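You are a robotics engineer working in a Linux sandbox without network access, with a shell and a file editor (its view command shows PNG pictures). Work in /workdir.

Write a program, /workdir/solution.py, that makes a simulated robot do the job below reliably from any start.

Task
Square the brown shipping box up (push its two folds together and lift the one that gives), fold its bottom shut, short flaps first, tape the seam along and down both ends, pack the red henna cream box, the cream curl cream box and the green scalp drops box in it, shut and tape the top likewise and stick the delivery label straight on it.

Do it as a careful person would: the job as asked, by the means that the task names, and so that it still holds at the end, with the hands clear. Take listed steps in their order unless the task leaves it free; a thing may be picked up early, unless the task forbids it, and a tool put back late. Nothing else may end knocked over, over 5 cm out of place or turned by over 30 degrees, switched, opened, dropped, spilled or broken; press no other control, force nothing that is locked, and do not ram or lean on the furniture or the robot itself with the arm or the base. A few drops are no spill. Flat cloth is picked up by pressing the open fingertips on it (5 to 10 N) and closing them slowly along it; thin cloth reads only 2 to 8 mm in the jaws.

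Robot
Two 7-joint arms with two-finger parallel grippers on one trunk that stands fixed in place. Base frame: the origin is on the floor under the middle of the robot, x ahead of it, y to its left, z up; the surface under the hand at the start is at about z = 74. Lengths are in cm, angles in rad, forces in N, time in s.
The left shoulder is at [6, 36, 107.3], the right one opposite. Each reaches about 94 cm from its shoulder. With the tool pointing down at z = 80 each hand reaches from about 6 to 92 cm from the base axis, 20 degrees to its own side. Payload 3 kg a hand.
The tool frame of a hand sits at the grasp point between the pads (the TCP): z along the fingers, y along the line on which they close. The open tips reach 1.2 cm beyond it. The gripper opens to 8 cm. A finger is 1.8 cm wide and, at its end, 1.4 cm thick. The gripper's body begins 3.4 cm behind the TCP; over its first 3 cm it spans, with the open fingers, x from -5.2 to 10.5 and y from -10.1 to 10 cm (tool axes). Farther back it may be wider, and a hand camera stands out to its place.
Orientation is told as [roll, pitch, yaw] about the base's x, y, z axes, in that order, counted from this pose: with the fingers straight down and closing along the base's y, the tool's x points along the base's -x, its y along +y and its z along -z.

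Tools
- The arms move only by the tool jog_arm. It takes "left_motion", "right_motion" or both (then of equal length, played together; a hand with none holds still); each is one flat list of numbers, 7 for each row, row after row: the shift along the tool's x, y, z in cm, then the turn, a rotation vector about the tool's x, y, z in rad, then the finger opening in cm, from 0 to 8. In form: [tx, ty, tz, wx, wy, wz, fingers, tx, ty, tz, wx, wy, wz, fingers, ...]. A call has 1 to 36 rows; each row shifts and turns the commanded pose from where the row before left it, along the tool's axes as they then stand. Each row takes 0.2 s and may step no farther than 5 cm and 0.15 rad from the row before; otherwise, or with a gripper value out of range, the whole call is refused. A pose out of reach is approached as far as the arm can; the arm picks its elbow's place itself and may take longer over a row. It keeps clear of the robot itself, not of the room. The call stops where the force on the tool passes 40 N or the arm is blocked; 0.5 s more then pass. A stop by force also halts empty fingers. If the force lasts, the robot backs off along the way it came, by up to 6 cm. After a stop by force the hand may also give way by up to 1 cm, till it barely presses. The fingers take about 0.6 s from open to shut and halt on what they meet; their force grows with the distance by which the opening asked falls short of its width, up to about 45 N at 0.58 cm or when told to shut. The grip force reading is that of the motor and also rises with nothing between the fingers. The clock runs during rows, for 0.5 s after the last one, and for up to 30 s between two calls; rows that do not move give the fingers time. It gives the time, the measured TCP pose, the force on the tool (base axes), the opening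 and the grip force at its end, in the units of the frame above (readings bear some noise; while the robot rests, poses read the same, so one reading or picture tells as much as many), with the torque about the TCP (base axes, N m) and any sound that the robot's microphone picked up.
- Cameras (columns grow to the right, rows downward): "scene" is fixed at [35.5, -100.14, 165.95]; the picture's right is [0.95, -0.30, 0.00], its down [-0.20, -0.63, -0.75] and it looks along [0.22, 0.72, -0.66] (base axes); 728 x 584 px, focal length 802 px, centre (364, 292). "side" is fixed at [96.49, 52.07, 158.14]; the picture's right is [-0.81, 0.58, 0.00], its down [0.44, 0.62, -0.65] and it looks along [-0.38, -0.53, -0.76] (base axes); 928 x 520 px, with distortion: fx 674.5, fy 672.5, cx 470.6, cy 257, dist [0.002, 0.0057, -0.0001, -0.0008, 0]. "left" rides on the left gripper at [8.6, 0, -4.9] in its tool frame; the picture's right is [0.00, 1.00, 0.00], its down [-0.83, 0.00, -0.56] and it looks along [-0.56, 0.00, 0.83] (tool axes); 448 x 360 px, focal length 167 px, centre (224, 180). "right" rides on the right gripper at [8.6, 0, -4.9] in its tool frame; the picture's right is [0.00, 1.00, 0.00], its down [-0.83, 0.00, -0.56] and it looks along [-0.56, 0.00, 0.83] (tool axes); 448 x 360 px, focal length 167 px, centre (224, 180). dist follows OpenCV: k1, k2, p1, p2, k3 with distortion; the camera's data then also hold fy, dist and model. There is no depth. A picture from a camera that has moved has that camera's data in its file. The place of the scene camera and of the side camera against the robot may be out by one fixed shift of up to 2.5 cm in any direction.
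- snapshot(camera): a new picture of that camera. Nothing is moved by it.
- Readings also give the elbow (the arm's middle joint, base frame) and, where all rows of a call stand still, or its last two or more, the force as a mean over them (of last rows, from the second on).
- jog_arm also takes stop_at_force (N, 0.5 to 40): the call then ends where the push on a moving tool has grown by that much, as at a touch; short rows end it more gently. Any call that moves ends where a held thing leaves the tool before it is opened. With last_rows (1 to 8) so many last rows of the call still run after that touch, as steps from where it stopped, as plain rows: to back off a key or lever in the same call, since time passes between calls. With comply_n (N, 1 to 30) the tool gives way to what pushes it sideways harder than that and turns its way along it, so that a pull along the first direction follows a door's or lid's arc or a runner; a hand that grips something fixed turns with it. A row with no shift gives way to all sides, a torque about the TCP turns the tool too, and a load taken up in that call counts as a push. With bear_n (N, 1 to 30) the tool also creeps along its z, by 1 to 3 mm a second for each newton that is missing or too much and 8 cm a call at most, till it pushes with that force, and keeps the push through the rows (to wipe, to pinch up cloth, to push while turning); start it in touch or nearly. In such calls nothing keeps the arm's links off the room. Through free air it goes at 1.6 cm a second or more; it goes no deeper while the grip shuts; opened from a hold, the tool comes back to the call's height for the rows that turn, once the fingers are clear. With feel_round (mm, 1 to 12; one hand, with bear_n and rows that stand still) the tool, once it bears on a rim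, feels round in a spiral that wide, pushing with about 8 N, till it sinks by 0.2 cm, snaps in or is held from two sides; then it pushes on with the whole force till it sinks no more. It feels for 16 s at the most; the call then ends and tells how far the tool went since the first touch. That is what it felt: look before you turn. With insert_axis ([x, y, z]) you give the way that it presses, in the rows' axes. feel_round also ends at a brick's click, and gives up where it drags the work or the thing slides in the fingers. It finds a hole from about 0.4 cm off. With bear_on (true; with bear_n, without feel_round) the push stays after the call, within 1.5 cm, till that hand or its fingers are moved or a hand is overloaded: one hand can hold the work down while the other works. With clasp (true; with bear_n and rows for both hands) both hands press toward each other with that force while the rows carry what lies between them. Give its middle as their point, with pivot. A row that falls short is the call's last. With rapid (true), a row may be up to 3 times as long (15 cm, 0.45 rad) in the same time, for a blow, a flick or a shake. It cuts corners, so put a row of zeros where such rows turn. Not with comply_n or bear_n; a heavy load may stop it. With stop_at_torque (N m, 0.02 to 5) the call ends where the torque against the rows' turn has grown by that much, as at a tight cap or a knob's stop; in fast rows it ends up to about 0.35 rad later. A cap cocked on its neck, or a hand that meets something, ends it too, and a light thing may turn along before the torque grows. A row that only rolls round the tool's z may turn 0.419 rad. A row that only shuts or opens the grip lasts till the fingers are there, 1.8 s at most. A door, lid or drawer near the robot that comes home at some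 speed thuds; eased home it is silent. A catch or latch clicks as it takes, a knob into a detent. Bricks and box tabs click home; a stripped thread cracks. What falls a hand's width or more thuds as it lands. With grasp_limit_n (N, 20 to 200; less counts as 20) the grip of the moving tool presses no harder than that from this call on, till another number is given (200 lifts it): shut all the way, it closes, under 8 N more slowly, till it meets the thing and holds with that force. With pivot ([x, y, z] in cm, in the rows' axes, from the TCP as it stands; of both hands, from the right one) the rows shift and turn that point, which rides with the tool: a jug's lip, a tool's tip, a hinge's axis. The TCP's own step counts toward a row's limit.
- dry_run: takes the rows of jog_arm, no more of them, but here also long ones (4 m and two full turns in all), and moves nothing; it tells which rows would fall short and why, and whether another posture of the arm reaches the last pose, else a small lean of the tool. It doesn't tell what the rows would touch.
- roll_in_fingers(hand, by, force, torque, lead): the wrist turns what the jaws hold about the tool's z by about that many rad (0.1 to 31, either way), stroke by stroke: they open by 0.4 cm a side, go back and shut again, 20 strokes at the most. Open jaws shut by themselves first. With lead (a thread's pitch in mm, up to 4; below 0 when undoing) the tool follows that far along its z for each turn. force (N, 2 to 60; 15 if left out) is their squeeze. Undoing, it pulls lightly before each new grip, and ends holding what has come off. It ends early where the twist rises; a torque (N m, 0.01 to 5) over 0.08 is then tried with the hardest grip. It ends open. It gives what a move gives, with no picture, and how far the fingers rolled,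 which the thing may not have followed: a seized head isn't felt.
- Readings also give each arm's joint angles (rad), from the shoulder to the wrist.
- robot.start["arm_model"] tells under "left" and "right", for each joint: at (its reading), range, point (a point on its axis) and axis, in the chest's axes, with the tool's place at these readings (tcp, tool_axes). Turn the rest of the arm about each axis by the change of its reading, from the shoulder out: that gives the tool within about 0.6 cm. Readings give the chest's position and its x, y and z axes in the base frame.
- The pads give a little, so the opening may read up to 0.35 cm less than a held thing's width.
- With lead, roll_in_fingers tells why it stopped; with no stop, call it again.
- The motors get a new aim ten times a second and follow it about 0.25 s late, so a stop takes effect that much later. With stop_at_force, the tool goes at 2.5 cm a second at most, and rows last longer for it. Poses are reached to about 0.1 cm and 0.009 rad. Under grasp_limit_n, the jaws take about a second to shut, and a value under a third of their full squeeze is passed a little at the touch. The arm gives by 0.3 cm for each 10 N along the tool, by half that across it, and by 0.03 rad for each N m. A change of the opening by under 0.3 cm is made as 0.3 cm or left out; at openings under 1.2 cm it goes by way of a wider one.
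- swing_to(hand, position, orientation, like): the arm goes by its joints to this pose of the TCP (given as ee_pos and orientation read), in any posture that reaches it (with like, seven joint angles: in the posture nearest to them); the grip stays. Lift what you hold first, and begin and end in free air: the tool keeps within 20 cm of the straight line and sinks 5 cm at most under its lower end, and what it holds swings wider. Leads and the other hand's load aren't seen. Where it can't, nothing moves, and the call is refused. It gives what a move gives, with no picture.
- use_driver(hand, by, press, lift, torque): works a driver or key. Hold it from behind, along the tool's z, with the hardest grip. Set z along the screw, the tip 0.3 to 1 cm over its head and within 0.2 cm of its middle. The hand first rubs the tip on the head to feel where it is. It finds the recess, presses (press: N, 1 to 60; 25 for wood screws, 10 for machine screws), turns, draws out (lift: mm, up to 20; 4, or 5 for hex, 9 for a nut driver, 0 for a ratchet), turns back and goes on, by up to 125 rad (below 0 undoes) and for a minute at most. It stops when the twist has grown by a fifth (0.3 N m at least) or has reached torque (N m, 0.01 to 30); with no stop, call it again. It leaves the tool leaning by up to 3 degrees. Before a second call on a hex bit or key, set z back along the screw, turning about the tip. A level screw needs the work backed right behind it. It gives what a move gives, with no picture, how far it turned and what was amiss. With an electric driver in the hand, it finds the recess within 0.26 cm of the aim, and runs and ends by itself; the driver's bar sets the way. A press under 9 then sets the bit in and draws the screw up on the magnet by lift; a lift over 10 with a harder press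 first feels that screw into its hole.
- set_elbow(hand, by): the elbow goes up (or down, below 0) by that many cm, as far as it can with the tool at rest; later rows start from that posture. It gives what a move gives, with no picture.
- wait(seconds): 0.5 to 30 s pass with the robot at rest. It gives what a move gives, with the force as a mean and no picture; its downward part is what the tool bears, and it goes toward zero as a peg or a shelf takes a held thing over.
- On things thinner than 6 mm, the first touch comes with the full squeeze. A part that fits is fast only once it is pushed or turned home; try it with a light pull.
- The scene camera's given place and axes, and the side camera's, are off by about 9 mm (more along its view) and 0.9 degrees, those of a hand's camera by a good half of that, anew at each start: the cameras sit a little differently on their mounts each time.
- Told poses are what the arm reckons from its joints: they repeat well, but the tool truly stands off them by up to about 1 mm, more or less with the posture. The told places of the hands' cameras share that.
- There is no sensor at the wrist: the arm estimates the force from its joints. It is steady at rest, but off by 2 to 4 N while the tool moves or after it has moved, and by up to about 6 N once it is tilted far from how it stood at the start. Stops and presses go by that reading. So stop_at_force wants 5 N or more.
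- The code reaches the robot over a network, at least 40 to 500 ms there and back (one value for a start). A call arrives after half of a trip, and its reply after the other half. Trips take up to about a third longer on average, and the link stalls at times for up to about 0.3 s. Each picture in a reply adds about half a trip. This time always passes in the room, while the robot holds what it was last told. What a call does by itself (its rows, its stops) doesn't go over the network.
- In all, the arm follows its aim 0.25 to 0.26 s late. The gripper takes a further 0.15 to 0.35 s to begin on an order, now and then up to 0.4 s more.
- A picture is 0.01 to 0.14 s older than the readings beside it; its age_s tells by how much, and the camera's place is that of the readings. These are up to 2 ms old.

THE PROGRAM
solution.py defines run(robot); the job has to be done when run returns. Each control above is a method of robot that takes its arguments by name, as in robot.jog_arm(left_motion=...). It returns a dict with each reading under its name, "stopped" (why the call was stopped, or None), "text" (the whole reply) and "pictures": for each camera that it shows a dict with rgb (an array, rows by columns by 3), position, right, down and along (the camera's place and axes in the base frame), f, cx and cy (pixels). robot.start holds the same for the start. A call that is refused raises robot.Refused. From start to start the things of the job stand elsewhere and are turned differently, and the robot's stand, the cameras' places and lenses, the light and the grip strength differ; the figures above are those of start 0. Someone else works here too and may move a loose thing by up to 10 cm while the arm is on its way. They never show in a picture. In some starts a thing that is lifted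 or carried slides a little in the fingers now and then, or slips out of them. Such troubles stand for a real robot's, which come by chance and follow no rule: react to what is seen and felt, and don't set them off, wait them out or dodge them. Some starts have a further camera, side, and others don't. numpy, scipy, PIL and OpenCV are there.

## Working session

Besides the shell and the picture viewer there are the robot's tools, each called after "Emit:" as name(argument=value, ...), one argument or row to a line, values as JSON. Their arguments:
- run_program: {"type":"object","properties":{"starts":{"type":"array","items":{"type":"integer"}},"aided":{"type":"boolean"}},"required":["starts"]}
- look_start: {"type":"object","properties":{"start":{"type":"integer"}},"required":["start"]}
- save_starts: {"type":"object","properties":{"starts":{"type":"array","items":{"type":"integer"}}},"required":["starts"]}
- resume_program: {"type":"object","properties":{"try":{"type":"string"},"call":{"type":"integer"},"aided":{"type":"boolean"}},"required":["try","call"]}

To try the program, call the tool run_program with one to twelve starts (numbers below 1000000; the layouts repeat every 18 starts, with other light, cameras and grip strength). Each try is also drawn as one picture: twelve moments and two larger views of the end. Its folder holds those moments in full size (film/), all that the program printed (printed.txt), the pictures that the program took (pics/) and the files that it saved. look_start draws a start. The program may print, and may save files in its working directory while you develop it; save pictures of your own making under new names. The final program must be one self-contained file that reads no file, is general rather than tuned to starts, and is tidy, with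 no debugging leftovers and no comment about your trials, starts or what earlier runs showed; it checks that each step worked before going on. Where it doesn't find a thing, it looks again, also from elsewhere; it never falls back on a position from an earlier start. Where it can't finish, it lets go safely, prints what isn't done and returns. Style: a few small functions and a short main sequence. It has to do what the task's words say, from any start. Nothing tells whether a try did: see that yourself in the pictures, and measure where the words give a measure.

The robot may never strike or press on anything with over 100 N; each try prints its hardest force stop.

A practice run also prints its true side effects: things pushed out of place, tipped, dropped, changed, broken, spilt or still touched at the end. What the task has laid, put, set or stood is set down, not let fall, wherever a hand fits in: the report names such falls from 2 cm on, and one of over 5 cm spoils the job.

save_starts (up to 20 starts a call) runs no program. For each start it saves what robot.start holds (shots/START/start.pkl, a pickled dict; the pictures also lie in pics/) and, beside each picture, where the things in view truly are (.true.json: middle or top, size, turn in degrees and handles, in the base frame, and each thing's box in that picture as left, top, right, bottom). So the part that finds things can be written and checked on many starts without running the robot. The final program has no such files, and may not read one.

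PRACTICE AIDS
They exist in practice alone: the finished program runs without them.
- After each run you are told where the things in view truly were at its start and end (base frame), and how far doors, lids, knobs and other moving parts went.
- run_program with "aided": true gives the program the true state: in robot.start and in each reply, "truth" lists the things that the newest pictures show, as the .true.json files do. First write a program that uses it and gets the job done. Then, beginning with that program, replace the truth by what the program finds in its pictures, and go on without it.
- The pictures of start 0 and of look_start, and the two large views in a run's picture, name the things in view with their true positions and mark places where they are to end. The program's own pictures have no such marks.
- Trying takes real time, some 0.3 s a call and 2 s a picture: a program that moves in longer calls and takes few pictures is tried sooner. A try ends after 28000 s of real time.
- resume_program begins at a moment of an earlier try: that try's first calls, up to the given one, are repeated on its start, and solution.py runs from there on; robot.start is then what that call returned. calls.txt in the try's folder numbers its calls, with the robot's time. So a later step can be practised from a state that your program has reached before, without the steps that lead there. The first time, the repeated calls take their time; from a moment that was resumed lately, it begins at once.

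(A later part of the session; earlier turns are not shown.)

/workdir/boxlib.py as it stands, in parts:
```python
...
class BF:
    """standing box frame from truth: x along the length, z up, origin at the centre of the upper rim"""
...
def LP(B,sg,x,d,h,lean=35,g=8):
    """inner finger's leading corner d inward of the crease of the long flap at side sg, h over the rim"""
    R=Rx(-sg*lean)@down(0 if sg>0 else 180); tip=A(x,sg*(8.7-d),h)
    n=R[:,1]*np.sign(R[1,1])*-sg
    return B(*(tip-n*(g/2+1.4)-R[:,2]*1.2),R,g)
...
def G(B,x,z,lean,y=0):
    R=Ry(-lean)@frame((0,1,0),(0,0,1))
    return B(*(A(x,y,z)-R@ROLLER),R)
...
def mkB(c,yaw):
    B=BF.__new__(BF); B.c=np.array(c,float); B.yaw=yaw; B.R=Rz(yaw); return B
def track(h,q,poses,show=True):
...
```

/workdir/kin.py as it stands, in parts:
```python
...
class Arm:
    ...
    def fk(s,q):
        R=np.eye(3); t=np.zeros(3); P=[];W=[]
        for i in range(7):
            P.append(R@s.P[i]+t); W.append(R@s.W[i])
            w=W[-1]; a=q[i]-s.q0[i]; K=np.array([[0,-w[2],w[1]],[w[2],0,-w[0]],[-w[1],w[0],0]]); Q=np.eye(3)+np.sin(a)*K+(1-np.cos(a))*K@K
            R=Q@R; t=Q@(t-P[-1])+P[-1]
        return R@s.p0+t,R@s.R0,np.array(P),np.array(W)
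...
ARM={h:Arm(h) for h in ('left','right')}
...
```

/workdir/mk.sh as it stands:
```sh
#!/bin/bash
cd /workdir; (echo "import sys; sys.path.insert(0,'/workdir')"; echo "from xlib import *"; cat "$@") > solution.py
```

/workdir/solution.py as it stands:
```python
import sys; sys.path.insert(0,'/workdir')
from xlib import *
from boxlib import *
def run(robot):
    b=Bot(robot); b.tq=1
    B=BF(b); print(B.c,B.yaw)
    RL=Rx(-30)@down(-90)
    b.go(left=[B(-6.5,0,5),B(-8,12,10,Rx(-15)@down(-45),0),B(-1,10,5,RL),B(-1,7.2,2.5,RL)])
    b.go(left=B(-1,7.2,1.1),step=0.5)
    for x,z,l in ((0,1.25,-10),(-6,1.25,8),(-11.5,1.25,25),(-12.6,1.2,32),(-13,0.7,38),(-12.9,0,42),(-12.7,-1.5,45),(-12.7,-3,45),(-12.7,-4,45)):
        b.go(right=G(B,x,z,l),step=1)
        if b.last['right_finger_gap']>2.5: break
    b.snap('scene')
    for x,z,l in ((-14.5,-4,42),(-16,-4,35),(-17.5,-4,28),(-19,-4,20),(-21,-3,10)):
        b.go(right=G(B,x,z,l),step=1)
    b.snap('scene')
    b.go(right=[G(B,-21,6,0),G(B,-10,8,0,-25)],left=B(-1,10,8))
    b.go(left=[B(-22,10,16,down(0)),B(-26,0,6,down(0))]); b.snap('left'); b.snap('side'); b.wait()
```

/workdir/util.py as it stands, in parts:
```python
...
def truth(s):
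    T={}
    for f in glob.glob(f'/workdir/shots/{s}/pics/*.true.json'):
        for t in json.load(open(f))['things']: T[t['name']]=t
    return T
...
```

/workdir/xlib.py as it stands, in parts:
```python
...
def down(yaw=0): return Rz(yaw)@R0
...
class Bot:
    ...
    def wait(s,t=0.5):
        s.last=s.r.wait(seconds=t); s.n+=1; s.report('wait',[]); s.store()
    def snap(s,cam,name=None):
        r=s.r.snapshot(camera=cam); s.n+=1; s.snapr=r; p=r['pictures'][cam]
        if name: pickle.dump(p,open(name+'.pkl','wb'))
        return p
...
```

```bash
cd /workdir
ls runs/013_start5 runs/020_start5; for r in 012 013 020; do echo == $r; cut -c1-190 runs/${r}_start5/printed.txt | head -50; done
```

```text
runs/013_start5:
calls.txt
film
film.png
pics
printed.txt
solution.py

runs/020_start5:
calls.txt
film
film.png
printed.txt
solution.py
== 012
resumed state at call 9
#10  |r 61.2,-30.1,88.3 e 0.1,-0.1,0.7 a0 F -2,-4,11 g5.0  || W=92 B 61.0,-17.4,74.2 y-90 t0
#11  |l 51.0,7.5,79.3 e 0,0,0 a0 F 1,-3,2 g0.0 |r 61.1,-29.9,88.0 e 0,0,0.3 a0 F -2,-0,7 g5.0  || W=93 B 61.0,-17.2,74.2 y-90 t0
#12  |l 50.5,4.2,79.2 e 0,0.2,-0.1 a1 F -0,6,0 g0.0  || W=92 lb=16 B 60.8,-17.2,74.2 y-89 t0
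#13  |l 51.0,2.4,79.2 e 0,0.4,-0.1 a1 F -2,10,-0 g0.0  || W=96 bb=-5 lb=34 B 60.8,-18.3,74.2 y-89 t0
#14  |l 51.4,0.5,79.1 e -0.1,0.2,-0.2 a0 F -4,6,-0 g0.0  || W=96 bb=-4 lb=51 B 61.4,-18.3,74.2 y-90 t0
#15  |l 52.2,0.5,79.1 e -0.1,0.2,-0.2 a1 F -5,7,-2 g0.0  || W=96 bb=-4 lb=53 B 61.8,-18.3,74.2 y-91 t0
#16  |l 52.4,0.4,79.1 e -0.2,0.1,-0.2 a1 F -4,6,-0 g0.0  || W=96 bb=-5 lb=55 B 63.0,-18.2,74.2 y-93 t0
#17  |l 52.4,0.4,79.1 e -0.2,0.1,-0.2 a1 F -5,5,1 g0.0  || W=95 bb=-3 lb=54 B 64.0,-17.8,74.3 y-93 t0
#19  |r 61.1,-34.0,93.5 e 0,0,-0.1 a0 F -1,1,-2 g5.0  || W=83 fb=-2 lb=36 B 66.1,-17.0,74.4 y-93 t1
#20  |l 50.0,8.0,79.3 e 0,0,0 a0 F -0,-1,1 g0.0  || W=82 bb=-2 fb=-2 lb=30 B 61.0,-10.8,74.4 y-96 t1
#21 wait  || W=82 bb=-2 fb=-2 lb=30 B 61.0,-10.8,74.4 y-96 t1
== 013
resumed state at call 21
#22  |l 48.1,14.0,102.0 e 0.1,0,0 a0 F -1,-2,1 g5.0 |r 55.0,-40.0,108.0 e 0,0,0 a0 F 1,2,-2 g5.0  || W=81 fb=-3 lb=30 B 61.1,-10.8,74.3 y-96 t1
{'name': 'brown shipping box back bottom flap', 'centre': [51.8, -12.4, 91.8], 'handles': [[47.9, -15.9, 91.9]], 'moves': 'turns', 'axis': [-0.11, -0.99, 0.0], 'pivot': [56.1, -12.9, 91.6], 
#23 swing |l 40.0,-5.0,104.0 e 0,0,0 a0 F 0,-2,2 g5.0  || W=81 fb=-3 lb=30 B 61.1,-10.8,74.3 y-96 t1
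   q [1.082, -0.096, 0.003, 2.491, -1.759, 0.92, 0.777]
#24  |l 49.7,-12.2,91.9 e 0.1,-0.1,0.1 a0 F 0,-3,2 g5.0  || W=81 fb=-3 lb=30 B 61.1,-10.8,74.3 y-96 t1
#25  |l 49.7,-12.3,91.8 e 0,-0.1,0 a0 F -1,-2,1 g0.3  || W=80 fb=-3 lb=30 B 61.0,-10.8,74.5 y-96 t2
#26 wait  || W=80 fb=-3 lb=30 B 61.0,-10.8,74.5 y-96 t2
#28  |l 46.9,-11.1,106.0 e -0.1,-0.1,0 a1 F 0,-1,2 g0.3  || W=79 bb=-4 fb=-4 lb=30 B 44.3,-8.1,85.2 y-90 t41
#30  |l 47.0,-11.0,106.0 e 0,0,0 a0 F -1,0,1 g0.3  || W=76 bb=-8 fb=-6 lb=30 B 31.0,-7.1,92.0 y-90 t82
{'name': 'brown shipping box', 'centre': [31.0, -7.1, 92.0], 'size': [24.0, 10.1, 0.4], 'yaw': -90.0, 'tilt': 82, 'foot_top_z': [86.8, 97.2]}
#32 wait  || W=76 bb=-8 fb=-5 lb=30 B 31.1,-7.1,92.0 y-90 t81
== 020
resumed state at call 32
#33  |l 62.0,0,103.9 e 0,0,-0.1 a0 F -0,-1,-1 g0.3 |r 55.0,-45.0,110.0 e 0,0,0 a0 F -0,1,-0 g5.0  || W=76 bb=-8 fb=-5 lb=29 B 51.6,-12.7,89.9 y-25 t81
#34  |l 62.0,0,99.3 e 0,0,0 a0 F 0,1,2 g0.3  || W=76 fb=-6 lb=29 B 51.1,-13.5,87.7 y-25 t90
#35  |l 45.0,10.0,111.9 e 0,0,-0.1 a0 F -1,-2,2 g3.0  || W=76 bb=-4 fb=-6 lb=29 B 51.1,-13.6,87.6 y-25 t90
[56.5  -6.8  92.65] -25.0
#36  |l 40.3,3.6,100.0 e 0,-0.1,-0.1 a0 F 1,-2,1 g8.0 |r 76.0,-13.1,100.0 e -0.1,-0.1,-0.1 a0 F 1,-0,0 g8.0  || W=76 bb=-4 fb=-6 lb=29 B 51.1,-13.6,87.6 y-25 t90
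#37  |l 42.5,2.6,100.0 e 0,0,-0.1 a0 F 1,-0,0 g8.0 |r 73.9,-12.1,100.1 e -0.1,-0.1,0 a0 F 1,0,-0 g8.0  || W=76 bb=-4 fb=-6 lb=29 B 50.6,-13.4,87.6 y-24 t90
#38  |l 44.8,1.4,98.8 e -0.1,-0.1,-0.1 a0 F -5,2,3 g8.0 |r 71.5,-11.0,99.1 e 0,-0.1,0.2 a0 F 4,-1,3 g8.0  || W=77 bb=-4 fb=-8 ft=2 lb=37 rb=14 B 49.9,-13.2,87.6 y-24 t90
#39  |l 46.5,0.7,97.3 e 0,0,0.2 a1 F -3,0,7 g8.0 |r 69.8,-10.2,97.4 e -0.1,0,0.3 a0 F 2,-2,4 g8.0  || W=81 bb=-5 fb=-9 lb=53 rb=40 B 50.8,-13.9,87.6 y-25 t90
#40  |l 47.5,0.3,95.8 e 0.2,-0.1,0.7 a2 F -1,2,14 g8.0 |r 69.0,-9.8,95.6 e -0.1,0,0.5 a1 F -2,-1,10 g8.0  || W=83 bb=-9 fb=-11 lb=65 rb=60 B 51.3,-14.3,87.6 y-25 t90
#41  |l 48.0,0.2,94.4 e 0.6,-0.1,1.3 a3 F 9,2,23 g8.0 |r 68.7,-9.7,94.1 e -0.2,0,1.0 a2 F -6,-2,20 g8.0  || W=85 bb=-12 fb=-12 lb=76 rb=76 B 51.9,-14.6,87.6 y-25 t90
#42  |l 47.4,0.3,91.7 e 0.2,-0.1,0.4 a1 F 4,-1,8 g8.0 |r 69.1,-9.9,91.5 e -0.1,0,0.2 a1 F 0,-0,6 g8.0  || W=88 bb=-6 lb=105 rb=117 B 52.4,-15.1,87.6 y-23 t90
#43  |l 46.8,0.6,90.1 e 0.1,-0.1,0.2 a1 F 0,-2,7 g8.0 |r 69.5,-10.0,90.1 e -0.2,0.1,0.2 a0 F -2,1,5 g8.0  || W=87 bb=-6 lb=123 rb=137 B 52.3,-15.0,87.6 y-23 t90
#44 wait  || W=87 bb=-6 lb=123 rb=138 B 52.3,-15.0,87.6 y-23 t90
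#45  |l 43.9,1.9,106.1 e 0,-0.1,0 a0 F 0,-2,-0 g8.0 |r 72.4,-11.5,106.1 e 0,-0.1,0 a0 F 0,1,-1 g8.0  || W=88 bb=-6 lb=69 rb=93 B 53.0,-15.4,87.6 y-23 t90
[56.7  -7.55 92.65] -23.0
#46  |l 61.4,3.4,101.7 e 0,-0.1,0.1 a0 F 0,-1,2 g0.0 |r 51.9,-18.7,101.7 e -0.1,-0.1,0 a0 F -1,1,0 g0.0  || W=88 bb=-6 lb=69 rb=93 B 53.0,-15.4,87.6 y-23 t90
#47  |l 60.5,1.0,100.9 e 0.3,0.3,0.1 a0 F 4,9,3 g0.0 |r 53.1,-16.0,100.8 e -0.2,-0.3,0 a1 F -5,-7,1 g0.0  || W=90 bb=7 fb=6 lb=69 rb=77 B 53.2,-15.4,87.6 y-23 t90
#48  |l 61.0,1.3,100.0 e 1.6,2.5,0.8 a1 F -2,3,0 g0.0 |r 53.5,-15.9,99.6 e -0.5,-2.0,0.5 a1 F -4,-2,1 g0.0 stopped in row 3 (right hand): F passed its limit at 51 N (the readings are from af
force stop
```

```bash
cd /workdir; for r in 006 011 012 013 020; do echo == $r; sed 1,2d runs/${r}_start5/solution.py; done; cut -c1-170 runs/011_start5/printed.txt | head -14; python3 -c "
from util import *
import json
for n,t in truth(5).items(): print(json.dumps(t))"
```

```text
== 006
def run(robot):
    b=Bot(robot)
    x=61.1; yl=-5.3; yc=-29.3
    L=down(-90); R=down(90)
    b.go(left=[(A(x,yl+2.5,90),L,5),(A(x,yl+2.5,75.5),)],right=[(A(x,yc-17-2.5,90),R,5),(A(x,yc-17-2.5,75.5),)])
    b.go(left=(A(x,yl-0.35,75.5),),right=(A(x,yc-17+0.35,75.5),),step=0.5)
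    def F(th,pre,dz=0):
        t=np.radians(th); return (A(x,yc-17*np.cos(t)-0.85+pre,74.9+17*np.sin(t)+dz),)
    b.go(left=[(A(x,yl+0.8-p,75.5),) for p in (1.1,0.7,0.4,0.2,0.1)],right=[F(8,1.1),F(14,0.7),F(20,0.4),F(30,0.2),F(40,0.1,0.3)],step=0.7)
    def Lp(th):
        t=np.radians(th); return (A(x,yl+max(0.8,5.2-5/np.tan(t)+0.3/np.sin(t)),75.5),)
    for th in (50,60,70,80,90):
        b.go(left=Lp(th),right=F(th,0,-(th-50)/40),step=0.7)
    b.snap('scene'); b.snap('side')
    b.go(left=(b.cmd['left'][0]+A(0,3,0),),right=[F(80,0),F(70,0),F(60,0),F(50,-1),F(50,-6)],step=1)
    b.wait(3)
== 011
from kin import *
def run(robot):
    b=Bot(robot)
    b.go(right=(b.cmd['right'][0]+A(0,0.3,-0.35),),step=0.3)
    b.go(left=[(A(61,5,80),),(A(58,8,95),),(A(50,10,95),down(0),0),(A(51,7.5,79.3),)])
    b.snap('scene'); b.snap('side')
    for x,y,yaw in ((50.5,4,0),(51,2,0),(51.5,0.3,0),(52.3,0.3,0),(52.6,0.3,8),(52.6,0.3,16)):
        b.go(left=(A(x,y,79.3),down(yaw)),step=0.7)
    b.snap('scene'); b.snap('side')
    b.go(right=[(b.cmd['right'][0]+A(0,-1,0.3),),(b.cmd['right'][0]+A(0,-4,6),)],step=0.5)
    b.go(left=(A(50,8,79.3),down(0)),step=0.7); b.wait(3)
    b.snap('scene'); b.snap('side')
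== 012
from kin import *
def run(robot):
    b=Bot(robot)
    b.go(right=b.rel('right',0,0.2,-1.7),step=0.3)
    if b.last['right_force'][2]<7: b.go(right=b.rel('right',0,0,-0.25),step=0.3)
    b.go(left=[(A(61,5,80),),(A(58,8,95),),(A(50,10,95),down(0),0),(A(51,7.5,79.3),)],right=(None,))
    if b.things()['box']['centre'][1]>-16: return
    for x,y,yaw in ((50.5,4,0),(51,2,0),(51.5,0.3,0),(52.3,0.3,0),(52.6,0.3,8),(52.6,0.3,16)):
        b.go(left=(A(x,y,79.3),down(yaw)),step=0.7)
    b.snap('side')
    b.go(right=[b.rel('right',0,0,1),b.rel('right',0,-3,2),b.rel('right',0,-4,6)],step=0.5)
    b.go(left=(A(50,8,79.3),down(0)),step=0.7); b.wait(3)
    b.snap('side')
== 013
from kin import *
def run(robot):
    b=Bot(robot)
    b.go(right=(A(55,-40,108),),left=[(A(50,12,80),),(A(48,14,102),None,5)])
    T=b.things(); f=T['box back bottom flap']; print(f); yaw=T['box']['yaw']+90
    c=A(*f['centre']); d=Rz(yaw)@A(1,0,0)
    R=Rz(yaw)@frame((1,0,0),(0,1,0))
    b.swing('left',A(40,-5,104),Rz(yaw)@Ry(20)@frame((1,0,0),(0,1,0)),like=[0.76,0.56,0.32,2.14,-2.21,1.43,1.10])
    b.go(left=[(c-d*9,R,5),(c-d*2.2,R,5)])
    b.go(left=(None,None,0)); b.wait(0.5)
    b.snap('side')
    p=c-d*2.2
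    b.go(left=[(p+A(0,0,6),Rz(yaw/2)@Ry(15)@frame((1,0,0),(0,1,0))),(A(47,-11,106),Ry(45)@frame((1,0,0),(0,1,0)))])
    b.snap('side')
    b.go(left=[(A(47,-11,106),Ry(90)@frame((1,0,0),(0,1,0)))])
    b.snap('side')
    print(b.things()['box'])
    b.wait(0.5)
== 020
from boxlib import *
def run(robot):
    b=Bot(robot); b.n=32
    b.go(left=[(A(62,0,104),down(-25))],right=(A(55,-45,110),))
    b.go(left=(A(62,0,99.3),),step=1)
    b.go(left=[(None,None,3)]*3+[(A(62,0,111),None,3),(A(45,10,112),down(0))])
    B=BF(b); print(B.c,B.yaw)
    shorts(b,B,0.25)
    B=BF(b); print(B.c,B.yaw)
    longs(b,B)
resumed state at call 9
#10  |r 61.1,-30.0,89.0 e 0,-0.1,0.1 a0 F -0,-5,2 g5.0  || W=92 B 61.0,-17.4,74.2 y-90 t0
#11  |l 51.1,7.6,79.6 e 0.1,0.1,0.3 a2 F -2,6,10 g0.0  || W=64 lb=5 B 61.0,-9.5,74.2 y-90 t0
#14  |l 50.8,5.2,79.6 e 0.3,1.2,0.3 a4 F -6,34,12 g0.0  || W=69 fb=-2 lb=11 B 60.7,-11.9,74.2 y-89 t1
#15  |l 50.8,5.1,79.5 e -0.2,3.1,0.2 a6 F 0,1,1 g0.4 stopped in row 2 (left hand): F passed its limit at 45 N (the readings are from after the stop) || W=68 lb=6 B 60.7,-
#16  |l 51.6,3.3,79.9 e 0.1,3.0,0.6 a7 F -4,4,8 g0.0 stopped in row 6 (left hand): F passed its limit at 44 N (the readings are from after the stop) || W=71 lb=7 B 61.1,-
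#17  |l 52.5,2.1,80.2 e 0.2,1.8,0.9 a7 F -0,0,2 g0.0 stopped in row 5 (left hand): F passed its limit at 48 N (the readings are from after the stop) || W=72 lb=6 B 61.7,-
#18  |l 52.7,1.3,80.4 e 0.1,1.0,1.1 a7 F -1,-1,2 g0.0 stopped in row 3 (left hand): F passed its limit at 47 N (the readings are from after the stop) || W=70 lb=5 B 62.4,
#19  |l 52.6,1.0,80.2 e 0,0.7,0.9 a4 F -16,23,22 g0.0  || W=68 lb=8 B 63.1,-16.6,74.5 y-91 t1
#22  |r 62.4,-38.6,96.2 e 1.2,-4.7,1.2 a0 F -0,-0,-1 g5.0  || W=27 B 63.2,-15.7,74.2 y-91 t0
#23  |l 50.0,8.2,79.5 e 0,0.2,0.2 a1 F -1,-1,1 g0.0  || W=27 B 63.2,-15.7,74.2 y-91 t0
#24 wait  || W=27 B 63.2,-15.7,74.2 y-91 t0
{"name": "brown shipping box", "centre": [61.1, -17.3, 74.2], "size": [24.0, 10.1, 0.4], "yaw": -90.0, "tilt": 0, "foot_top_z": [74.0, 74.3], "box": [5, 147, 115, 188]}
{"name": "red henna cream box", "centre": [50.0, 9.5, 75.8], "size": [5.2, 14.0, 3.6], "yaw": 6.0, "tilt": 0, "foot_top_z": [74.0, 77.6], "box": [108, 97, 202, 142]}
{"name": "brown shipping box inside", "top": [56.6, -17.3, 82.8], "size": [22.8, 15.8], "yaw": -90.0}
{"name": "cream curl cream box", "centre": [69.6, 15.2, 75.9], "size": [4.6, 13.0, 3.8], "yaw": 118.0, "tilt": 0, "foot_top_z": [74.0, 77.8], "box": [174, 176, 222, 228]}
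{"name": "green scalp drops box", "centre": [64.3, 30.7, 75.8], "size": [3.8, 11.0, 3.6], "yaw": 115.0, "tilt": 0, "foot_top_z": [74.0, 77.6], "box": [251, 159, 285, 210]}
{"name": "delivery label", "centre": [85.9, 1.9, 81.5], "size": [7.6, 11.4, 0.0], "yaw": -88.0, "tilt": 0, "foot_top_z": [81.4, 81.6], "box": [133, 250, 172, 274]}
{"name": "brown shipping box left bottom flap", "centre": [52.0, -13.9, 74.9], "handles": [[48.6, -16.6, 75.0]], "moves": "turns", "axis": [0.01, -1.0, 0.03], "pivot": [56.4, -13.8, 74.9], "now": 0.0, "shut_open": [90.0, 0.0], "box": [0, 105, 93, 153]}
{"name": "brown shipping box front bottom flap", "centre": [51.7, -17.4, 74.2], "handles": [[48.2, -13.5, 74.2]], "moves": "turns", "axis": [-0.01, 1.0, 0.0], "pivot": [56.0, -17.3, 74.2], "now": 0.0, "shut_open": [90.0, 0.0], "box": [0, 102, 93, 149]}
{"name": "brown shipping box left wall", "centre": [61.0, -13.8, 74.9], "moves": "turns", "axis": [-1.0, -0.01, 0.0], "pivot": [61.1, -22.3, 75.0], "now": 2.0, "shut_open": [90.0, 0.0], "box": [8, 150, 113, 190]}
{"name": "brown shipping box back bottom flap", "centre": [51.8, -34.4, 75.2], "handles": [[48.4, -38.3, 75.2]], "moves": "turns", "axis": [0.01, -1.0, 0.0], "pivot": [56.1, -34.3, 75.2], "now": 0.0, "shut_open": [90.0, 0.0]}
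{"name": "brown shipping box left top flap", "centre": [70.0, -13.7, 74.9], "handles": [[73.5, -13.7, 74.9]], "moves": "turns", "axis": [-0.01, 1.0, -0.03], "pivot": [65.7, -13.7, 74.9], "now": 0.0, "shut_open": [90.0, 0.0], "box": [40, 188, 124, 216]}
{"name": "brown shipping box back wall", "centre": [61.2, -34.3, 75.2], "moves": "turns", "axis": [-1.0, -0.01, 0.0], "pivot": [61.3, -46.3, 75.0], "now": 178.0, "shut_open": [90.0, 0.0], "box": [0, 150, 40, 192]}
{"name": "brown shipping box front top flap", "centre": [70.5, -17.2, 74.2], "handles": [[73.9, -17.2, 74.2]], "moves": "turns", "axis": [0.01, -1.0, 0.0], "pivot": [66.1, -17.3, 74.2], "now": 0.0, "shut_open": [90.0, 0.0], "box": [40, 188, 125, 214]}
{"name": "brown shipping box right bottom flap", "centre": [52.2, -37.9, 74.5], "handles": [[48.7, -35.2, 74.4]], "moves": "turns", "axis": [-0.01, 1.0, -0.03], "pivot": [56.6, -37.8, 74.5], "now": -0.0, "shut_open": [90.0, 0.0]}
{"name": "brown shipping box right wall", "centre": [61.2, -37.8, 74.5], "moves": "turns", "axis": [-1.0, -0.01, 0.0], "pivot": [61.2, -29.3, 74.3], "now": 2.0, "shut_open": [90.0, 0.0]}
{"name": "brown shipping box back top flap", "centre": [70.6, -34.2, 75.2], "handles": [[74.1, -34.2, 75.2]], "moves": "turns", "axis": [-0.01, 1.0, 0.0], "pivot": [66.3, -34.2, 75.2], "now": 0.0, "shut_open": [90.0, 0.0], "box": [0, 192, 60, 218]}
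```

```bash
cd /workdir; cat > pipe.py <<'E'
from boxlib import *
YAW=35
def stand(b,c):
    p=A(*c,0)+Rz(YAW)@A(2.1,8.5,0)
    b.go(left=[(A(p[0]+4,p[1],106),down(-25)),(p+A(0,0,104),down(YAW))],right=(A(50,-45,110),down(0)),turn=.15)
    b.go(left=[(p+A(0,0,99.3),),(None,None,3),(None,None,3),(None,None,3)],step=1)
    b.go(left=[(p+A(0,0,112),None,3)])
def shorts(b,B,sk=0):
    lean=8
    def P(sg,d,h):
        v=2.6*sg
        R=Ry(sg*lean)@down(90*sg); tip=A(sg*(12.2-d)+sk*v,v,h)
        return B(*(tip+R@A(0,-5.4,-1.2)),R,8)
    b.go(left=[P(1,-3,16),P(1,-2,7)],right=[P(-1,-3,16),P(-1,-2,7)],turn=.15,step=4)
    for d,h in ((0.3,7),(3,5.8),(4.8,4),(5.7,2),(5.9,0),(5.5,-1.8),(5.0,-3.2)):
        b.go(left=P(1,d,h),right=P(-1,d,h),step=1)
    b.wait(1)
    b.go(left=[P(1,5,3),P(1,2,13)],right=[P(-1,5,3),P(-1,2,13)])
def longs(b,B):
    b.go(right=[B(-16,-16,16,down(-120)),B(-5,-24,16,down(-180)),LP(B,-1,6,-6,14),LP(B,-1,6,-2.5,7)],left=[B(12,6,15,down(0)),B(5,4.2,15,down(-45),8),B(0,4.2,14,down(-90),8),B(0,4.2,5)],turn=.15,step=4)
    b.go(left=B(0,4.2,0.9),step=1)
    for d,h in ((0.3,7),(3,6.5),(5,5.5),(6.3,4.3)):
        b.go(right=LP(B,-1,6,d,h),step=1)
    def T(d,h): return B(-6.5,8.7-d-2,h+1.2,Ry(-15)@down(0),4)
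    b.go(left=[B(0,4.4,13),B(-6,14,16,down(0)),T(-2.5,13),T(-2.5,7)],turn=.15,step=4)
    for d,h in ((7,3),(7,1.5),(6.5,0.3)):
        b.go(right=LP(B,-1,6.5,d,h,25),step=1)
    for d,h in ((0.3,7),(2.5,6.4),(4.5,5.2),(6,3.4),(6.7,1.5),(6.7,-0.1)):
        b.go(left=T(d,h),step=1)
    b.go(right=[LP(B,-1,6.5,5,3,25),B(10,-22,14,down(180))])
E
cat > e1.py <<'E'
from pipe import *
def run(robot):
    b=Bot(robot); b.n=32
    stand(b,(53,-13))
    B=BF(b,YAW); print(B.c,B.yaw)
    shorts(b,B,0.25)
    B=BF(b,YAW); print(B.c,B.yaw)
    longs(b,B); b.snap('scene'); b.snap('side'); b.wait()
E
./mk.sh e1.py; python3 -c "
from pipe import *
print(Ry(8)@down(90)@A(0,-5.4,-1.2), Ry(-8)@down(-90)@A(0,-5.4,-1.2), down(90)@A(1,0,0), Ry(-15)@down(0)@A(0,0,-1))"
```

```text
[ 5.51445529e+00 -1.19904087e-15  4.36786937e-01] [-5.51445529e+00 -1.19904087e-15  4.36786937e-01] [-2.22044605e-16 -1.00000000e+00  0.00000000e+00] [-0.25881905  0.          0.96592583]
```

```bash
cd /workdir; cat > dry.py <<'E'
from boxlib import *
class Dry:
    """kinematic stand-in for Bot: tracks the waypoints with local IK and reports joint margins"""
    def __init__(s,ql=None,qr=None):
        s.q={'left':np.array(ql if ql is not None else ARM['left'].q0),'right':np.array(qr if qr is not None else ARM['right'].q0)}
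        s.cmd={h:ARM[h].fk(s.q[h])[:2] for h in s.q}; s.mem={}; s.n=0; s.worst={}
    def go(s,left=None,right=None,**kw):
        s.n+=1
        for h,w in (('left',left),('right',right)):
            if w is None: continue
            for x in (w if isinstance(w,list) else [w]):
                p=s.cmd[h][0] if x[0] is None else np.array(x[0],float); R=s.cmd[h][1] if len(x)<2 or x[1] is None else x[1]
                ms,s.q[h]=track(h,s.q[h],[(p,R)],False); s.cmd[h]=(p,R)
                if ms[0]<s.worst.get(h,(9,))[0]: s.worst[h]=(round(float(ms[0]),2),s.n,fm(p,0),fm(s.q[h],1))
    def rep(s,t): print(t,s.worst); s.worst={}
    def wait(s,*a): pass
    def snap(s,*a): pass
    def rel(s,h,*d): return (s.cmd[h][0]+np.array(d,float),)
E
python3 - <<'E'
import re
s=open('/workdir/pipe.py').read()
s=s.replace("""        v=2.6*sg
        R=Ry(sg*lean)@down(90*sg); tip=A(sg*(12.2-d)+sk*v,v,h)
        return B(*(tip+R@A(0,-5.4,-1.2)),R,8)""","""        v=-2.6
        R=Ry(sg*lean)@down(-90); tip=A(sg*(12.2-d)+sk*v,v,h)
        return B(*(tip+R@A(0,5.4*sg,-1.2)),R,8)""")
s=s.replace("B(-16,-16,16,down(-120)),B(-5,-24,16,down(-180))","B(-16,-16,16,down(0)),B(-5,-24,16,down(100))").replace("B(12,6,15,down(0)),B(5,4.2,15,down(-45),8),","")
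open('/workdir/pipe.py','w').write(s)
E
cat > t.py <<'E'
from pipe import *; from dry import Dry
b=Dry(); b.go(left=(A(47,-11,106),down(-90))); stand(b,(53,-13)); b.rep('stand')
B=mkB((53,-13,92.65),35); shorts(b,B); b.rep('shorts'); longs(b,B); b.rep('longs'); print(b.q)
E
python3 t.py
```

```text
stand {'left': (0.68, 3, '50,-5,99', '0.6,0.2,0.2,2.0,0,0.9,1.4'), 'right': (0.7, 2, '50,-45,110', '-0.1,-0.3,-0.1,2.3,0,1.1,-0.2')}
shorts {'left': (-0.6, 5, '71,-3,109', '0.4,1.0,0.2,0.5,-0.1,1.7,-0.4'), 'right': (0.14, 5, '38,-26,100', '0,-0.7,0.3,2.9,0.4,0.8,1.0')}
longs {'left': (0.28, 20, '42,-9,101', '0.7,0.2,0.3,2.0,-0.4,1.0,1.8'), 'right': (-4.83, 14, '69,-26,105', '-0.3,0.5,0.4,1.4,0.3,1.5,-3.6')}
{'left': array([ 0.88376765,  0.51993996,  0.08599122,  1.69519055, -0.37430808,
        0.96169216,  1.79032992]), 'right': array([-0.60279793,  0.69685475,  1.05930969,  1.44241986, -0.60989737,
        1.35566792, -3.2681593 ])}
```

```bash
cd /workdir; cat > pipe.py <<'E'
from boxlib import *
import boxlib
def stand(b,c,YAW):
    p=A(*c,0)+Rz(YAW)@A(2.1,8.5,0)
    b.go(left=[(A(p[0]+4,p[1],106),down(-25)),(p+A(0,0,104),down(YAW))],right=(A(50,-45,110),down(0)),turn=.15)
    b.go(left=[(p+A(0,0,99.3),),(None,None,3),(None,None,3),(None,None,3)],step=1)
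    b.go(left=[(p+A(0,0,112),None,3)])
def shorts(b,B,sk=0):
    lean=8
    def P(sg,d,h):
        v=2.6*sg
        R=Ry(sg*lean)@down(90*sg); v=-2.6; R=Ry(sg*lean)@down(-90)
        tip=A(sg*(12.2-d)+sk*v,v,h)
        return B(*(tip+R@A(0,5.4*sg,-1.2)),R,8)
    b.go(left=[P(1,-3,15),P(1,-2,7)],right=[P(-1,-3,15),P(-1,-2,7)],turn=.15,step=4)
    for d,h in ((0.3,7),(3,5.8),(4.8,4),(5.7,2),(5.9,0),(5.5,-1.8),(5.0,-3.2)):
        b.go(left=P(1,d,h),right=P(-1,d,h),step=1)
    b.wait(1)
    b.go(left=[P(1,5,3),P(1,3,12)],right=[P(-1,5,3),P(-1,2,13)])
def FP(B,d,h,lean=35):
    R=Rx(lean)@down(90)
    return B(*(A(4,d-8.7,h)-R@A(-0.9,0,1.2)),R,8)
def longs(b,B):
    def T(d,h): return B(-9,8.7-d-2,h+1.2,Ry(-15)@down(0),4)
    b.go(right=[B(-14,-18,15,down(0)),FP(B,-7,12),FP(B,-2.5,7)],left=[B(8,4.2,13,down(-90),8),B(0,4.2,13),B(0,4.2,5)],turn=.15,step=4)
    b.go(left=B(0,4.2,0.9),step=1)
    for d,h in ((0.3,7),(3,6.5),(5,5.5),(6.3,4.3)):
        b.go(right=FP(B,d,h),step=1)
    b.go(left=[B(0,4.4,13),B(-6,14,15,down(-30)),T(-2.5,13),T(-2.5,7)],turn=.15,step=4)
    for d,h,l in ((6.7,3,35),(6.7,1.5,35),(6.3,0.3,35)):
        b.go(right=FP(B,d,h,l),step=1)
    for d,h in ((0.3,7),(2.5,6.4),(4.5,5.2),(6,3.4),(6.7,1.5),(6.7,-0.1)):
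        b.go(left=T(d,h),step=1)
    b.go(right=[FP(B,5,3),B(4,-22,14,down(30))])
def tape(b,B):
    b.go(right=[G(B,20,8,0,-10),G(B,17,-4.5,5)],turn=.15,step=4)
    b.go(right=G(B,12.5,-4.5,5),step=0.7)
    b.go(right=[G(B,12.5,-2,5)],step=1)
    for x,z,l in ((12.5,0.4,5),(12.4,1.2,5),(12.0,1.4,5),(11,1.3,5),(8,1.25,5),(2.5,1.25,0)):
        b.go(right=G(B,x,z,l),step=1)
    RL=Rx(-30)@down(-90)
    b.go(left=[B(-9,0,5),B(-9,12,8,Rx(-15)@down(-45),8),B(-2,10,5,RL),B(-1,7.2,2.5,RL)],turn=.15)
    b.go(left=B(-1,7.2,1.0),step=0.5)
    for x,z,l in ((-6,1.25,5),(-11.8,1.25,5),(-12.4,1.1,25),(-12.8,0.7,45),(-12.9,0,62),(-12.7,-1.5,65),(-12.7,-4.5,65)):
        b.go(right=G(B,x,z,l),step=1)
    b.snap('scene')
    for x,z,l in ((-14,-4.5,65),(-16,-4.5,55),(-18,-4.5,45),(-19,-3,35),(-19,3,20)):
        b.go(right=G(B,x,z,l),step=1)
def roll(b,B,c):
    lean=40; piv=A(0,-4.8,-3.7)
    def P(sg,phi,out,p):
        R=Rx(phi)@Ry(sg*lean)@down(0 if sg<0 else 180)
        return B(*(p+A(sg*(12.4+out),0,0)-R@A(-0.9,0,1.2)),R,5)
    b.go(left=[P(1,20,6,piv+A(0,0,12)),P(1,45,2.5,piv)],right=[P(-1,20,6,piv+A(0,0,12)),P(-1,45,2.5,piv)])
    b.go(left=P(1,45,-.35,piv),right=P(-1,45,-.35,piv),step=.5)
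    K=[A(0,y,z)-piv for y in (-8.9,8.9) for z in (0.3,-18.65)]
    W=[(45-a,A(0,piv[1]+a/9,-18.65-min((Rx(-a)@k)[2] for k in K)+e)) for a,e in ((0,2),(15,2),(30,2),(45,2),(60,2),(75,2),(90,2),(90,0))]
    b.go(left=[P(1,f,-.35,p) for f,p in W],right=[P(-1,f,-.35,p) for f,p in W],step=2)
    p=W[-1][1]
    b.go(left=[P(1,-45,2.5,p),P(1,-20,6,p+A(0,0,12))],right=[P(-1,-45,2.5,p),P(-1,-20,6,p+A(0,0,12))])
E
cat > t.py <<'E'
from pipe import *; from dry import Dry
for c,Y in (((53,-13),45),((51,-10),50),((54,-8),45),((54,-14),55),((48,-14),50)):
  print('==',c,Y)
  b=Dry(); b.go(left=(A(47,-11,106),down(-90))); stand(b,c,Y)
  B=mkB((*c,92.65),Y); shorts(b,B); b.rep('shorts'); longs(b,B); b.rep('longs')
  b.go(right=(A(66,-48,110),down(10))); tape(b,B); b.rep('tape')
  b=Dry(); roll(b,B,c); b.rep('roll')
E
python3 t.py
```

```text
== (53, -13) 45
shorts {'left': (0.49, 2, '48,-6,104', '0.6,0.2,0.2,1.9,0,1.0,1.6'), 'right': (0.2, 5, '41,-29,100', '0,-0.6,0.2,2.8,0.3,0.8,0.8')}
longs {'left': (0.08, 20, '40,-13,101', '0.9,0.2,0.2,1.9,-0.3,1.1,2.0'), 'right': (0.81, 14, '56,-36,108', '0.1,-0.1,0,2.2,0,1.1,-0.8')}
tape {'right': (-11.86, 32, '77,-4,120', '-0.3,1.4,1.5,0.8,0.2,1.8,1.7'), 'left': (0.18, 41, '47,-19,98', '1.1,0.5,-0.1,1.5,-0.2,1.1,1.9')}
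roll {'left': (-14.61, 1, '68,-5,89', '0.2,1.3,0.6,0.7,0,2.0,-1.4'), 'right': (-25.23, 4, '35,-23,100', '0.2,-1.1,0.9,3.0,1.5,0.4,-1.3')}
== (51, -10) 50
shorts {'left': (0.41, 3, '46,-3,99', '0.6,0.1,0.2,2.1,0,0.9,1.7'), 'right': (0.2, 5, '40,-27,100', '0,-0.6,0.2,2.8,0.3,0.8,0.7')}
longs {'left': (-1.12, 20, '38,-11,101', '0.8,0.2,0.3,2.0,-0.3,1.1,2.1'), 'right': (0.81, 14, '56,-32,108', '0.1,-0.1,0,2.2,0,1.1,-0.8')}
tape {'right': (-232.67, 49, '32,-32,99', '2.9,1.2,1.6,0.1,1.6,1.8,2.1'), 'left': (0.07, 41, '45,-17,98', '1.0,0.5,0,1.7,-0.3,1.1,2.0')}
roll {'left': (-99.14, 3, '58,2,96', '0.6,1.7,0.4,0.1,0.6,2.7,-1.5'), 'right': (-33.55, 4, '34,-22,100', '0.3,-1.3,0.9,3.0,1.4,0.5,-1.2')}
== (54, -8) 45
shorts {'left': (0.57, 3, '49,-1,99', '0.5,0.1,0.2,2.1,0,0.9,1.5'), 'right': (0.26, 5, '42,-24,100', '0,-0.5,0.3,2.8,0.3,0.7,0.9')}
longs {'left': (0.11, 20, '41,-8,101', '0.6,0.1,0.4,2.1,-0.4,1.0,2.0'), 'right': (0.85, 14, '57,-31,108', '0.1,-0.1,0.1,2.2,0,1.1,-0.7')}
tape {'right': (-216.46, 40, '58,-4,113', '1.0,-1.7,2.9,0.1,2.7,-0.6,0.8'), 'left': (0.15, 41, '48,-14,98', '0.8,0.4,0.2,1.7,-0.4,1.1,1.9')}
roll {'left': (-98.36, 3, '62,3,96', '0.6,1.7,0.5,0.1,0.3,2.7,-1.8'), 'right': (0.0, 3, '42,-15,93', '-0.7,-0.6,1.5,2.7,2.9,0.1,-2.8')}
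== (54, -14) 55
shorts {'left': (0.3, 2, '48,-7,104', '0.7,0.2,0.1,1.9,0,1.1,1.8'), 'right': (0.31, 5, '45,-32,100', '0,-0.4,0.1,2.7,0.2,0.8,0.5')}
longs {'left': (-0.53, 20, '41,-16,101', '1.1,0.4,-0.1,1.7,-0.2,1.2,2.1'), 'right': (0.93, 14, '70,-21,105', '0,0.7,0.2,1.0,0.3,1.8,-2.4')}
tape {'right': (-184.39, 43, '52,-18,114', '-0.5,-1.7,2.9,0.1,2.9,-0.6,-0.5'), 'left': (0.17, 41, '49,-21,98', '1.3,0.7,-0.4,1.3,0,1.2,1.9')}
roll {'left': (-10.27, 1, '68,-3,89', '0.3,1.5,0.6,0.3,0,2.1,-1.2'), 'right': (-10.8, 4, '38,-27,100', '-0.3,-1.1,0.8,3.0,1.7,0.7,-2.0')}
== (48, -14) 50
shorts {'left': (0.31, 3, '43,-7,99', '0.6,0.1,0.2,2.1,0,0.9,1.8'), 'right': (0.1, 5, '37,-31,100', '0,-0.7,0.2,2.9,0.3,0.8,0.6')}
longs {'left': (-3.0, 20, '35,-15,101', '1.0,0.2,0.1,1.9,-0.3,1.1,2.1'), 'right': (0.71, 14, '53,-36,108', '0.1,-0.2,-0.1,2.3,0,1.1,-0.9')}
tape {'right': (-254.23, 37, '57,-4,114', '2.9,1.7,0.9,0.1,1.5,1.5,2.1'), 'left': (0.09, 41, '42,-21,98', '1.2,0.5,-0.2,1.6,-0.1,1.1,2.0')}
roll {'left': (-100.22, 3, '55,-2,96', '0.7,1.7,0.3,0.1,0.7,2.7,-1.3'), 'right': (-7.39, 4, '31,-26,100', '0.9,-0.9,-0.1,3.0,2.2,-0.4,-2.5')}
```

```bash
cd /workdir; python3 - <<'E'
s=open('/workdir/pipe.py').read()
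s=s.replace("lean=8","lean=2").replace("P(1,-3,15),P(1,-2,7)","P(1,-1.5,12),P(1,-1.5,7)").replace("P(-1,-3,15),P(-1,-2,7)","P(-1,-1.5,12),P(-1,-1.5,7)").replace("P(-1,2,13)","P(-1,3,12)")
s=s.replace("[G(B,20,8,0,-10),G(B,17,-4.5,5)]","[G(B,12,6,8,-14),G(B,15.5,3,8),G(B,15.5,-4.5,8)]")
s=s.replace("Ry(-15)@down(0),4)","Ry(-8)@down(0),4)")
s=s[:s.index('def roll')]+'''
def roll(b,B,p0,K,p1,lean=47,f0=65):
    """B: frame on the table under the box; p0 clasp point, K box corners (x,z) from it, p1 x of the clasp point at the end"""
    def P(sg,phi,out,p):
        R=Ry(phi)@Rx(-sg*lean)@down(-90*sg)
        return B(*(p+A(0,sg*(8.85+out),0)-R@A(-0.9,0,1.2)),R,5)
    up=A(0,0,6)
    b.go(left=[P(1,20,8,p0+2*up),P(1,f0,3,p0+up/2),P(1,f0,2,p0)],right=[P(-1,20,8,p0+2*up),P(-1,f0,3,p0+up/2),P(-1,f0,2,p0)],turn=.15,step=4)
    b.go(left=P(1,f0,-.35,p0),right=P(-1,f0,-.35,p0),step=.5)
    W=[(f0-a,A(p0[0]+(p1-p0[0])*a/90,0,e-min((Ry(-a)@A(x,0,z))[2] for x,z in K))) for a,e in ((0,2),(15,2),(30,2),(45,2),(60,2),(75,2),(90,1.5),(90,0))]
    for f,p in W: b.go(left=P(1,f,-.35,p),right=P(-1,f,-.35,p),step=2)
    b.go(left=[P(1,f,2.5,p),P(1,f,4,p+up)],right=[P(-1,f,2.5,p),P(-1,f,4,p+up)])
def flip(b,B):
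    B=mkB((*B.c[:2],74),B.yaw)
    roll(b,B,A(0,0,13.6),[(x,z) for x in (-12.4,12.4) for z in (5.4,-13.6)],0)
    roll(b,B,A(2.5,0,12.4),[(x,z) for z in (-12.4,12.4) for x in (-7.9,11.1)],0)
'''
open('/workdir/pipe.py','w').write(s)
E
cat > t.py <<'E'
from pipe import *; from dry import Dry
def w(b):
    r=' '.join('%s%5.2f@%d'%(h[0],max(-9,b.worst[h][0]),b.worst[h][1]) for h in ('left','right')); b.worst={}; return r
for Y in (15,25,35):
 for c in ((50,-18),(54,-12),(54,-18),(58,-14)):
  o=[]
  for rim in (92.65,84.4):
    b=Dry(); B=mkB((*c,rim),Y); shorts(b,B); o.append(w(b)); longs(b,B); o.append(w(b))
    b.q['right']=ARM['right'].q0.copy(); b.go(right=(A(66,-48,110),down(10))); tape(b,B); o.append(w(b))
  b=Dry(); flip(b,B); o.append(w(b)); print(Y,c,' | '.join(o))
E
python3 t.py
```

```text
15 (50, -18) l-9.00@6 r 0.07@1 | l-9.00@16 r 0.39@10 | l-9.00@37 r-3.09@47 | l-3.26@1 r-5.04@1 | l 0.60@25 r 0.25@10 | l 0.56@38 r 0.02@48 | l 0.10@9 r 0.42@21
15 (54, -12) l-9.00@9 r 0.23@1 | l-9.00@16 r 0.50@10 | l-9.00@37 r 0.00@47 | l-9.00@4 r 0.08@8 | l-9.00@16 r 0.37@10 | l-9.00@37 r 0.07@48 | l 0.26@21 r 0.51@21
15 (54, -18) l-7.86@1 r 0.16@1 | l-9.00@16 r 0.50@10 | l-9.00@37 r 0.08@47 | l-6.43@1 r 0.06@1 | l-9.00@16 r 0.37@10 | l-9.00@37 r 0.13@48 | l 0.22@9 r 0.50@21
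15 (58, -14) l-8.44@1 r 0.30@1 | l-9.00@16 r 0.60@10 | l-9.00@37 r 0.14@47 | l-7.24@1 r 0.22@1 | l-9.00@16 r 0.48@10 | l-9.00@37 r 0.20@48 | l 0.33@21 r 0.55@12
25 (50, -18) l-9.00@4 r 0.08@1 | l-9.00@16 r 0.49@10 | l-9.00@37 r 0.19@46 | l 0.63@1 r-3.68@1 | l 0.41@16 r 0.36@10 | l 0.48@38 r 0.22@48 | l-1.92@9 r 0.47@21
25 (54, -12) l-9.00@3 r 0.23@1 | l-9.00@16 r 0.60@10 | l-9.00@37 r 0.21@47 | l 0.65@1 r 0.14@1 | l 0.49@22 r 0.48@10 | l 0.49@38 r 0.25@48 | l-1.59@9 r 0.54@12
25 (54, -18) l-4.72@1 r 0.18@1 | l-9.00@16 r 0.60@10 | l-9.00@37 r 0.30@46 | l-8.08@6 r 0.08@1 | l 0.54@25 r 0.48@10 | l 0.55@38 r 0.33@48 | l-0.34@9 r 0.54@12
25 (58, -14) l-6.62@1 r 0.31@1 | l-9.00@16 r 0.72@10 | l-9.00@37 r 0.26@47 | l-3.99@1 r 0.23@1 | l-9.00@16 r 0.60@10 | l-9.00@37 r 0.35@47 | l 0.06@9 r-4.06@12
35 (50, -18) l 0.81@1 r 0.11@1 | l 0.26@16 r 0.61@10 | l 0.33@37 r 0.41@46 | l 0.79@8 r 0.01@1 | l 0.23@16 r 0.48@10 | l 0.37@37 r 0.43@48 | l-9.00@22 r 0.52@21
35 (54, -12) l 0.80@1 r 0.26@1 | l 0.36@24 r 0.72@10 | l 0.39@37 r-9.00@46 | l 0.81@8 r 0.17@1 | l 0.32@16 r 0.60@10 | l 0.42@37 r 0.41@47 | l-9.00@22 r-3.83@12
35 (54, -18) l-1.62@1 r 0.22@1 | l 0.34@16 r 0.72@10 | l 0.43@37 r-0.44@28 | l 0.56@1 r 0.13@1 | l 0.31@16 r 0.61@10 | l 0.44@37 r 0.39@28 | l 0.00@9 r-3.52@12
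35 (58, -14) l-9.00@6 r 0.35@1 | l-9.00@16 r 0.84@10 | l-9.00@37 r-9.00@36 | l-1.10@1 r 0.27@1 | l 0.43@16 r 0.73@10 | l 0.51@38 r-5.15@28 | l-0.44@9 r-9.00@8
```

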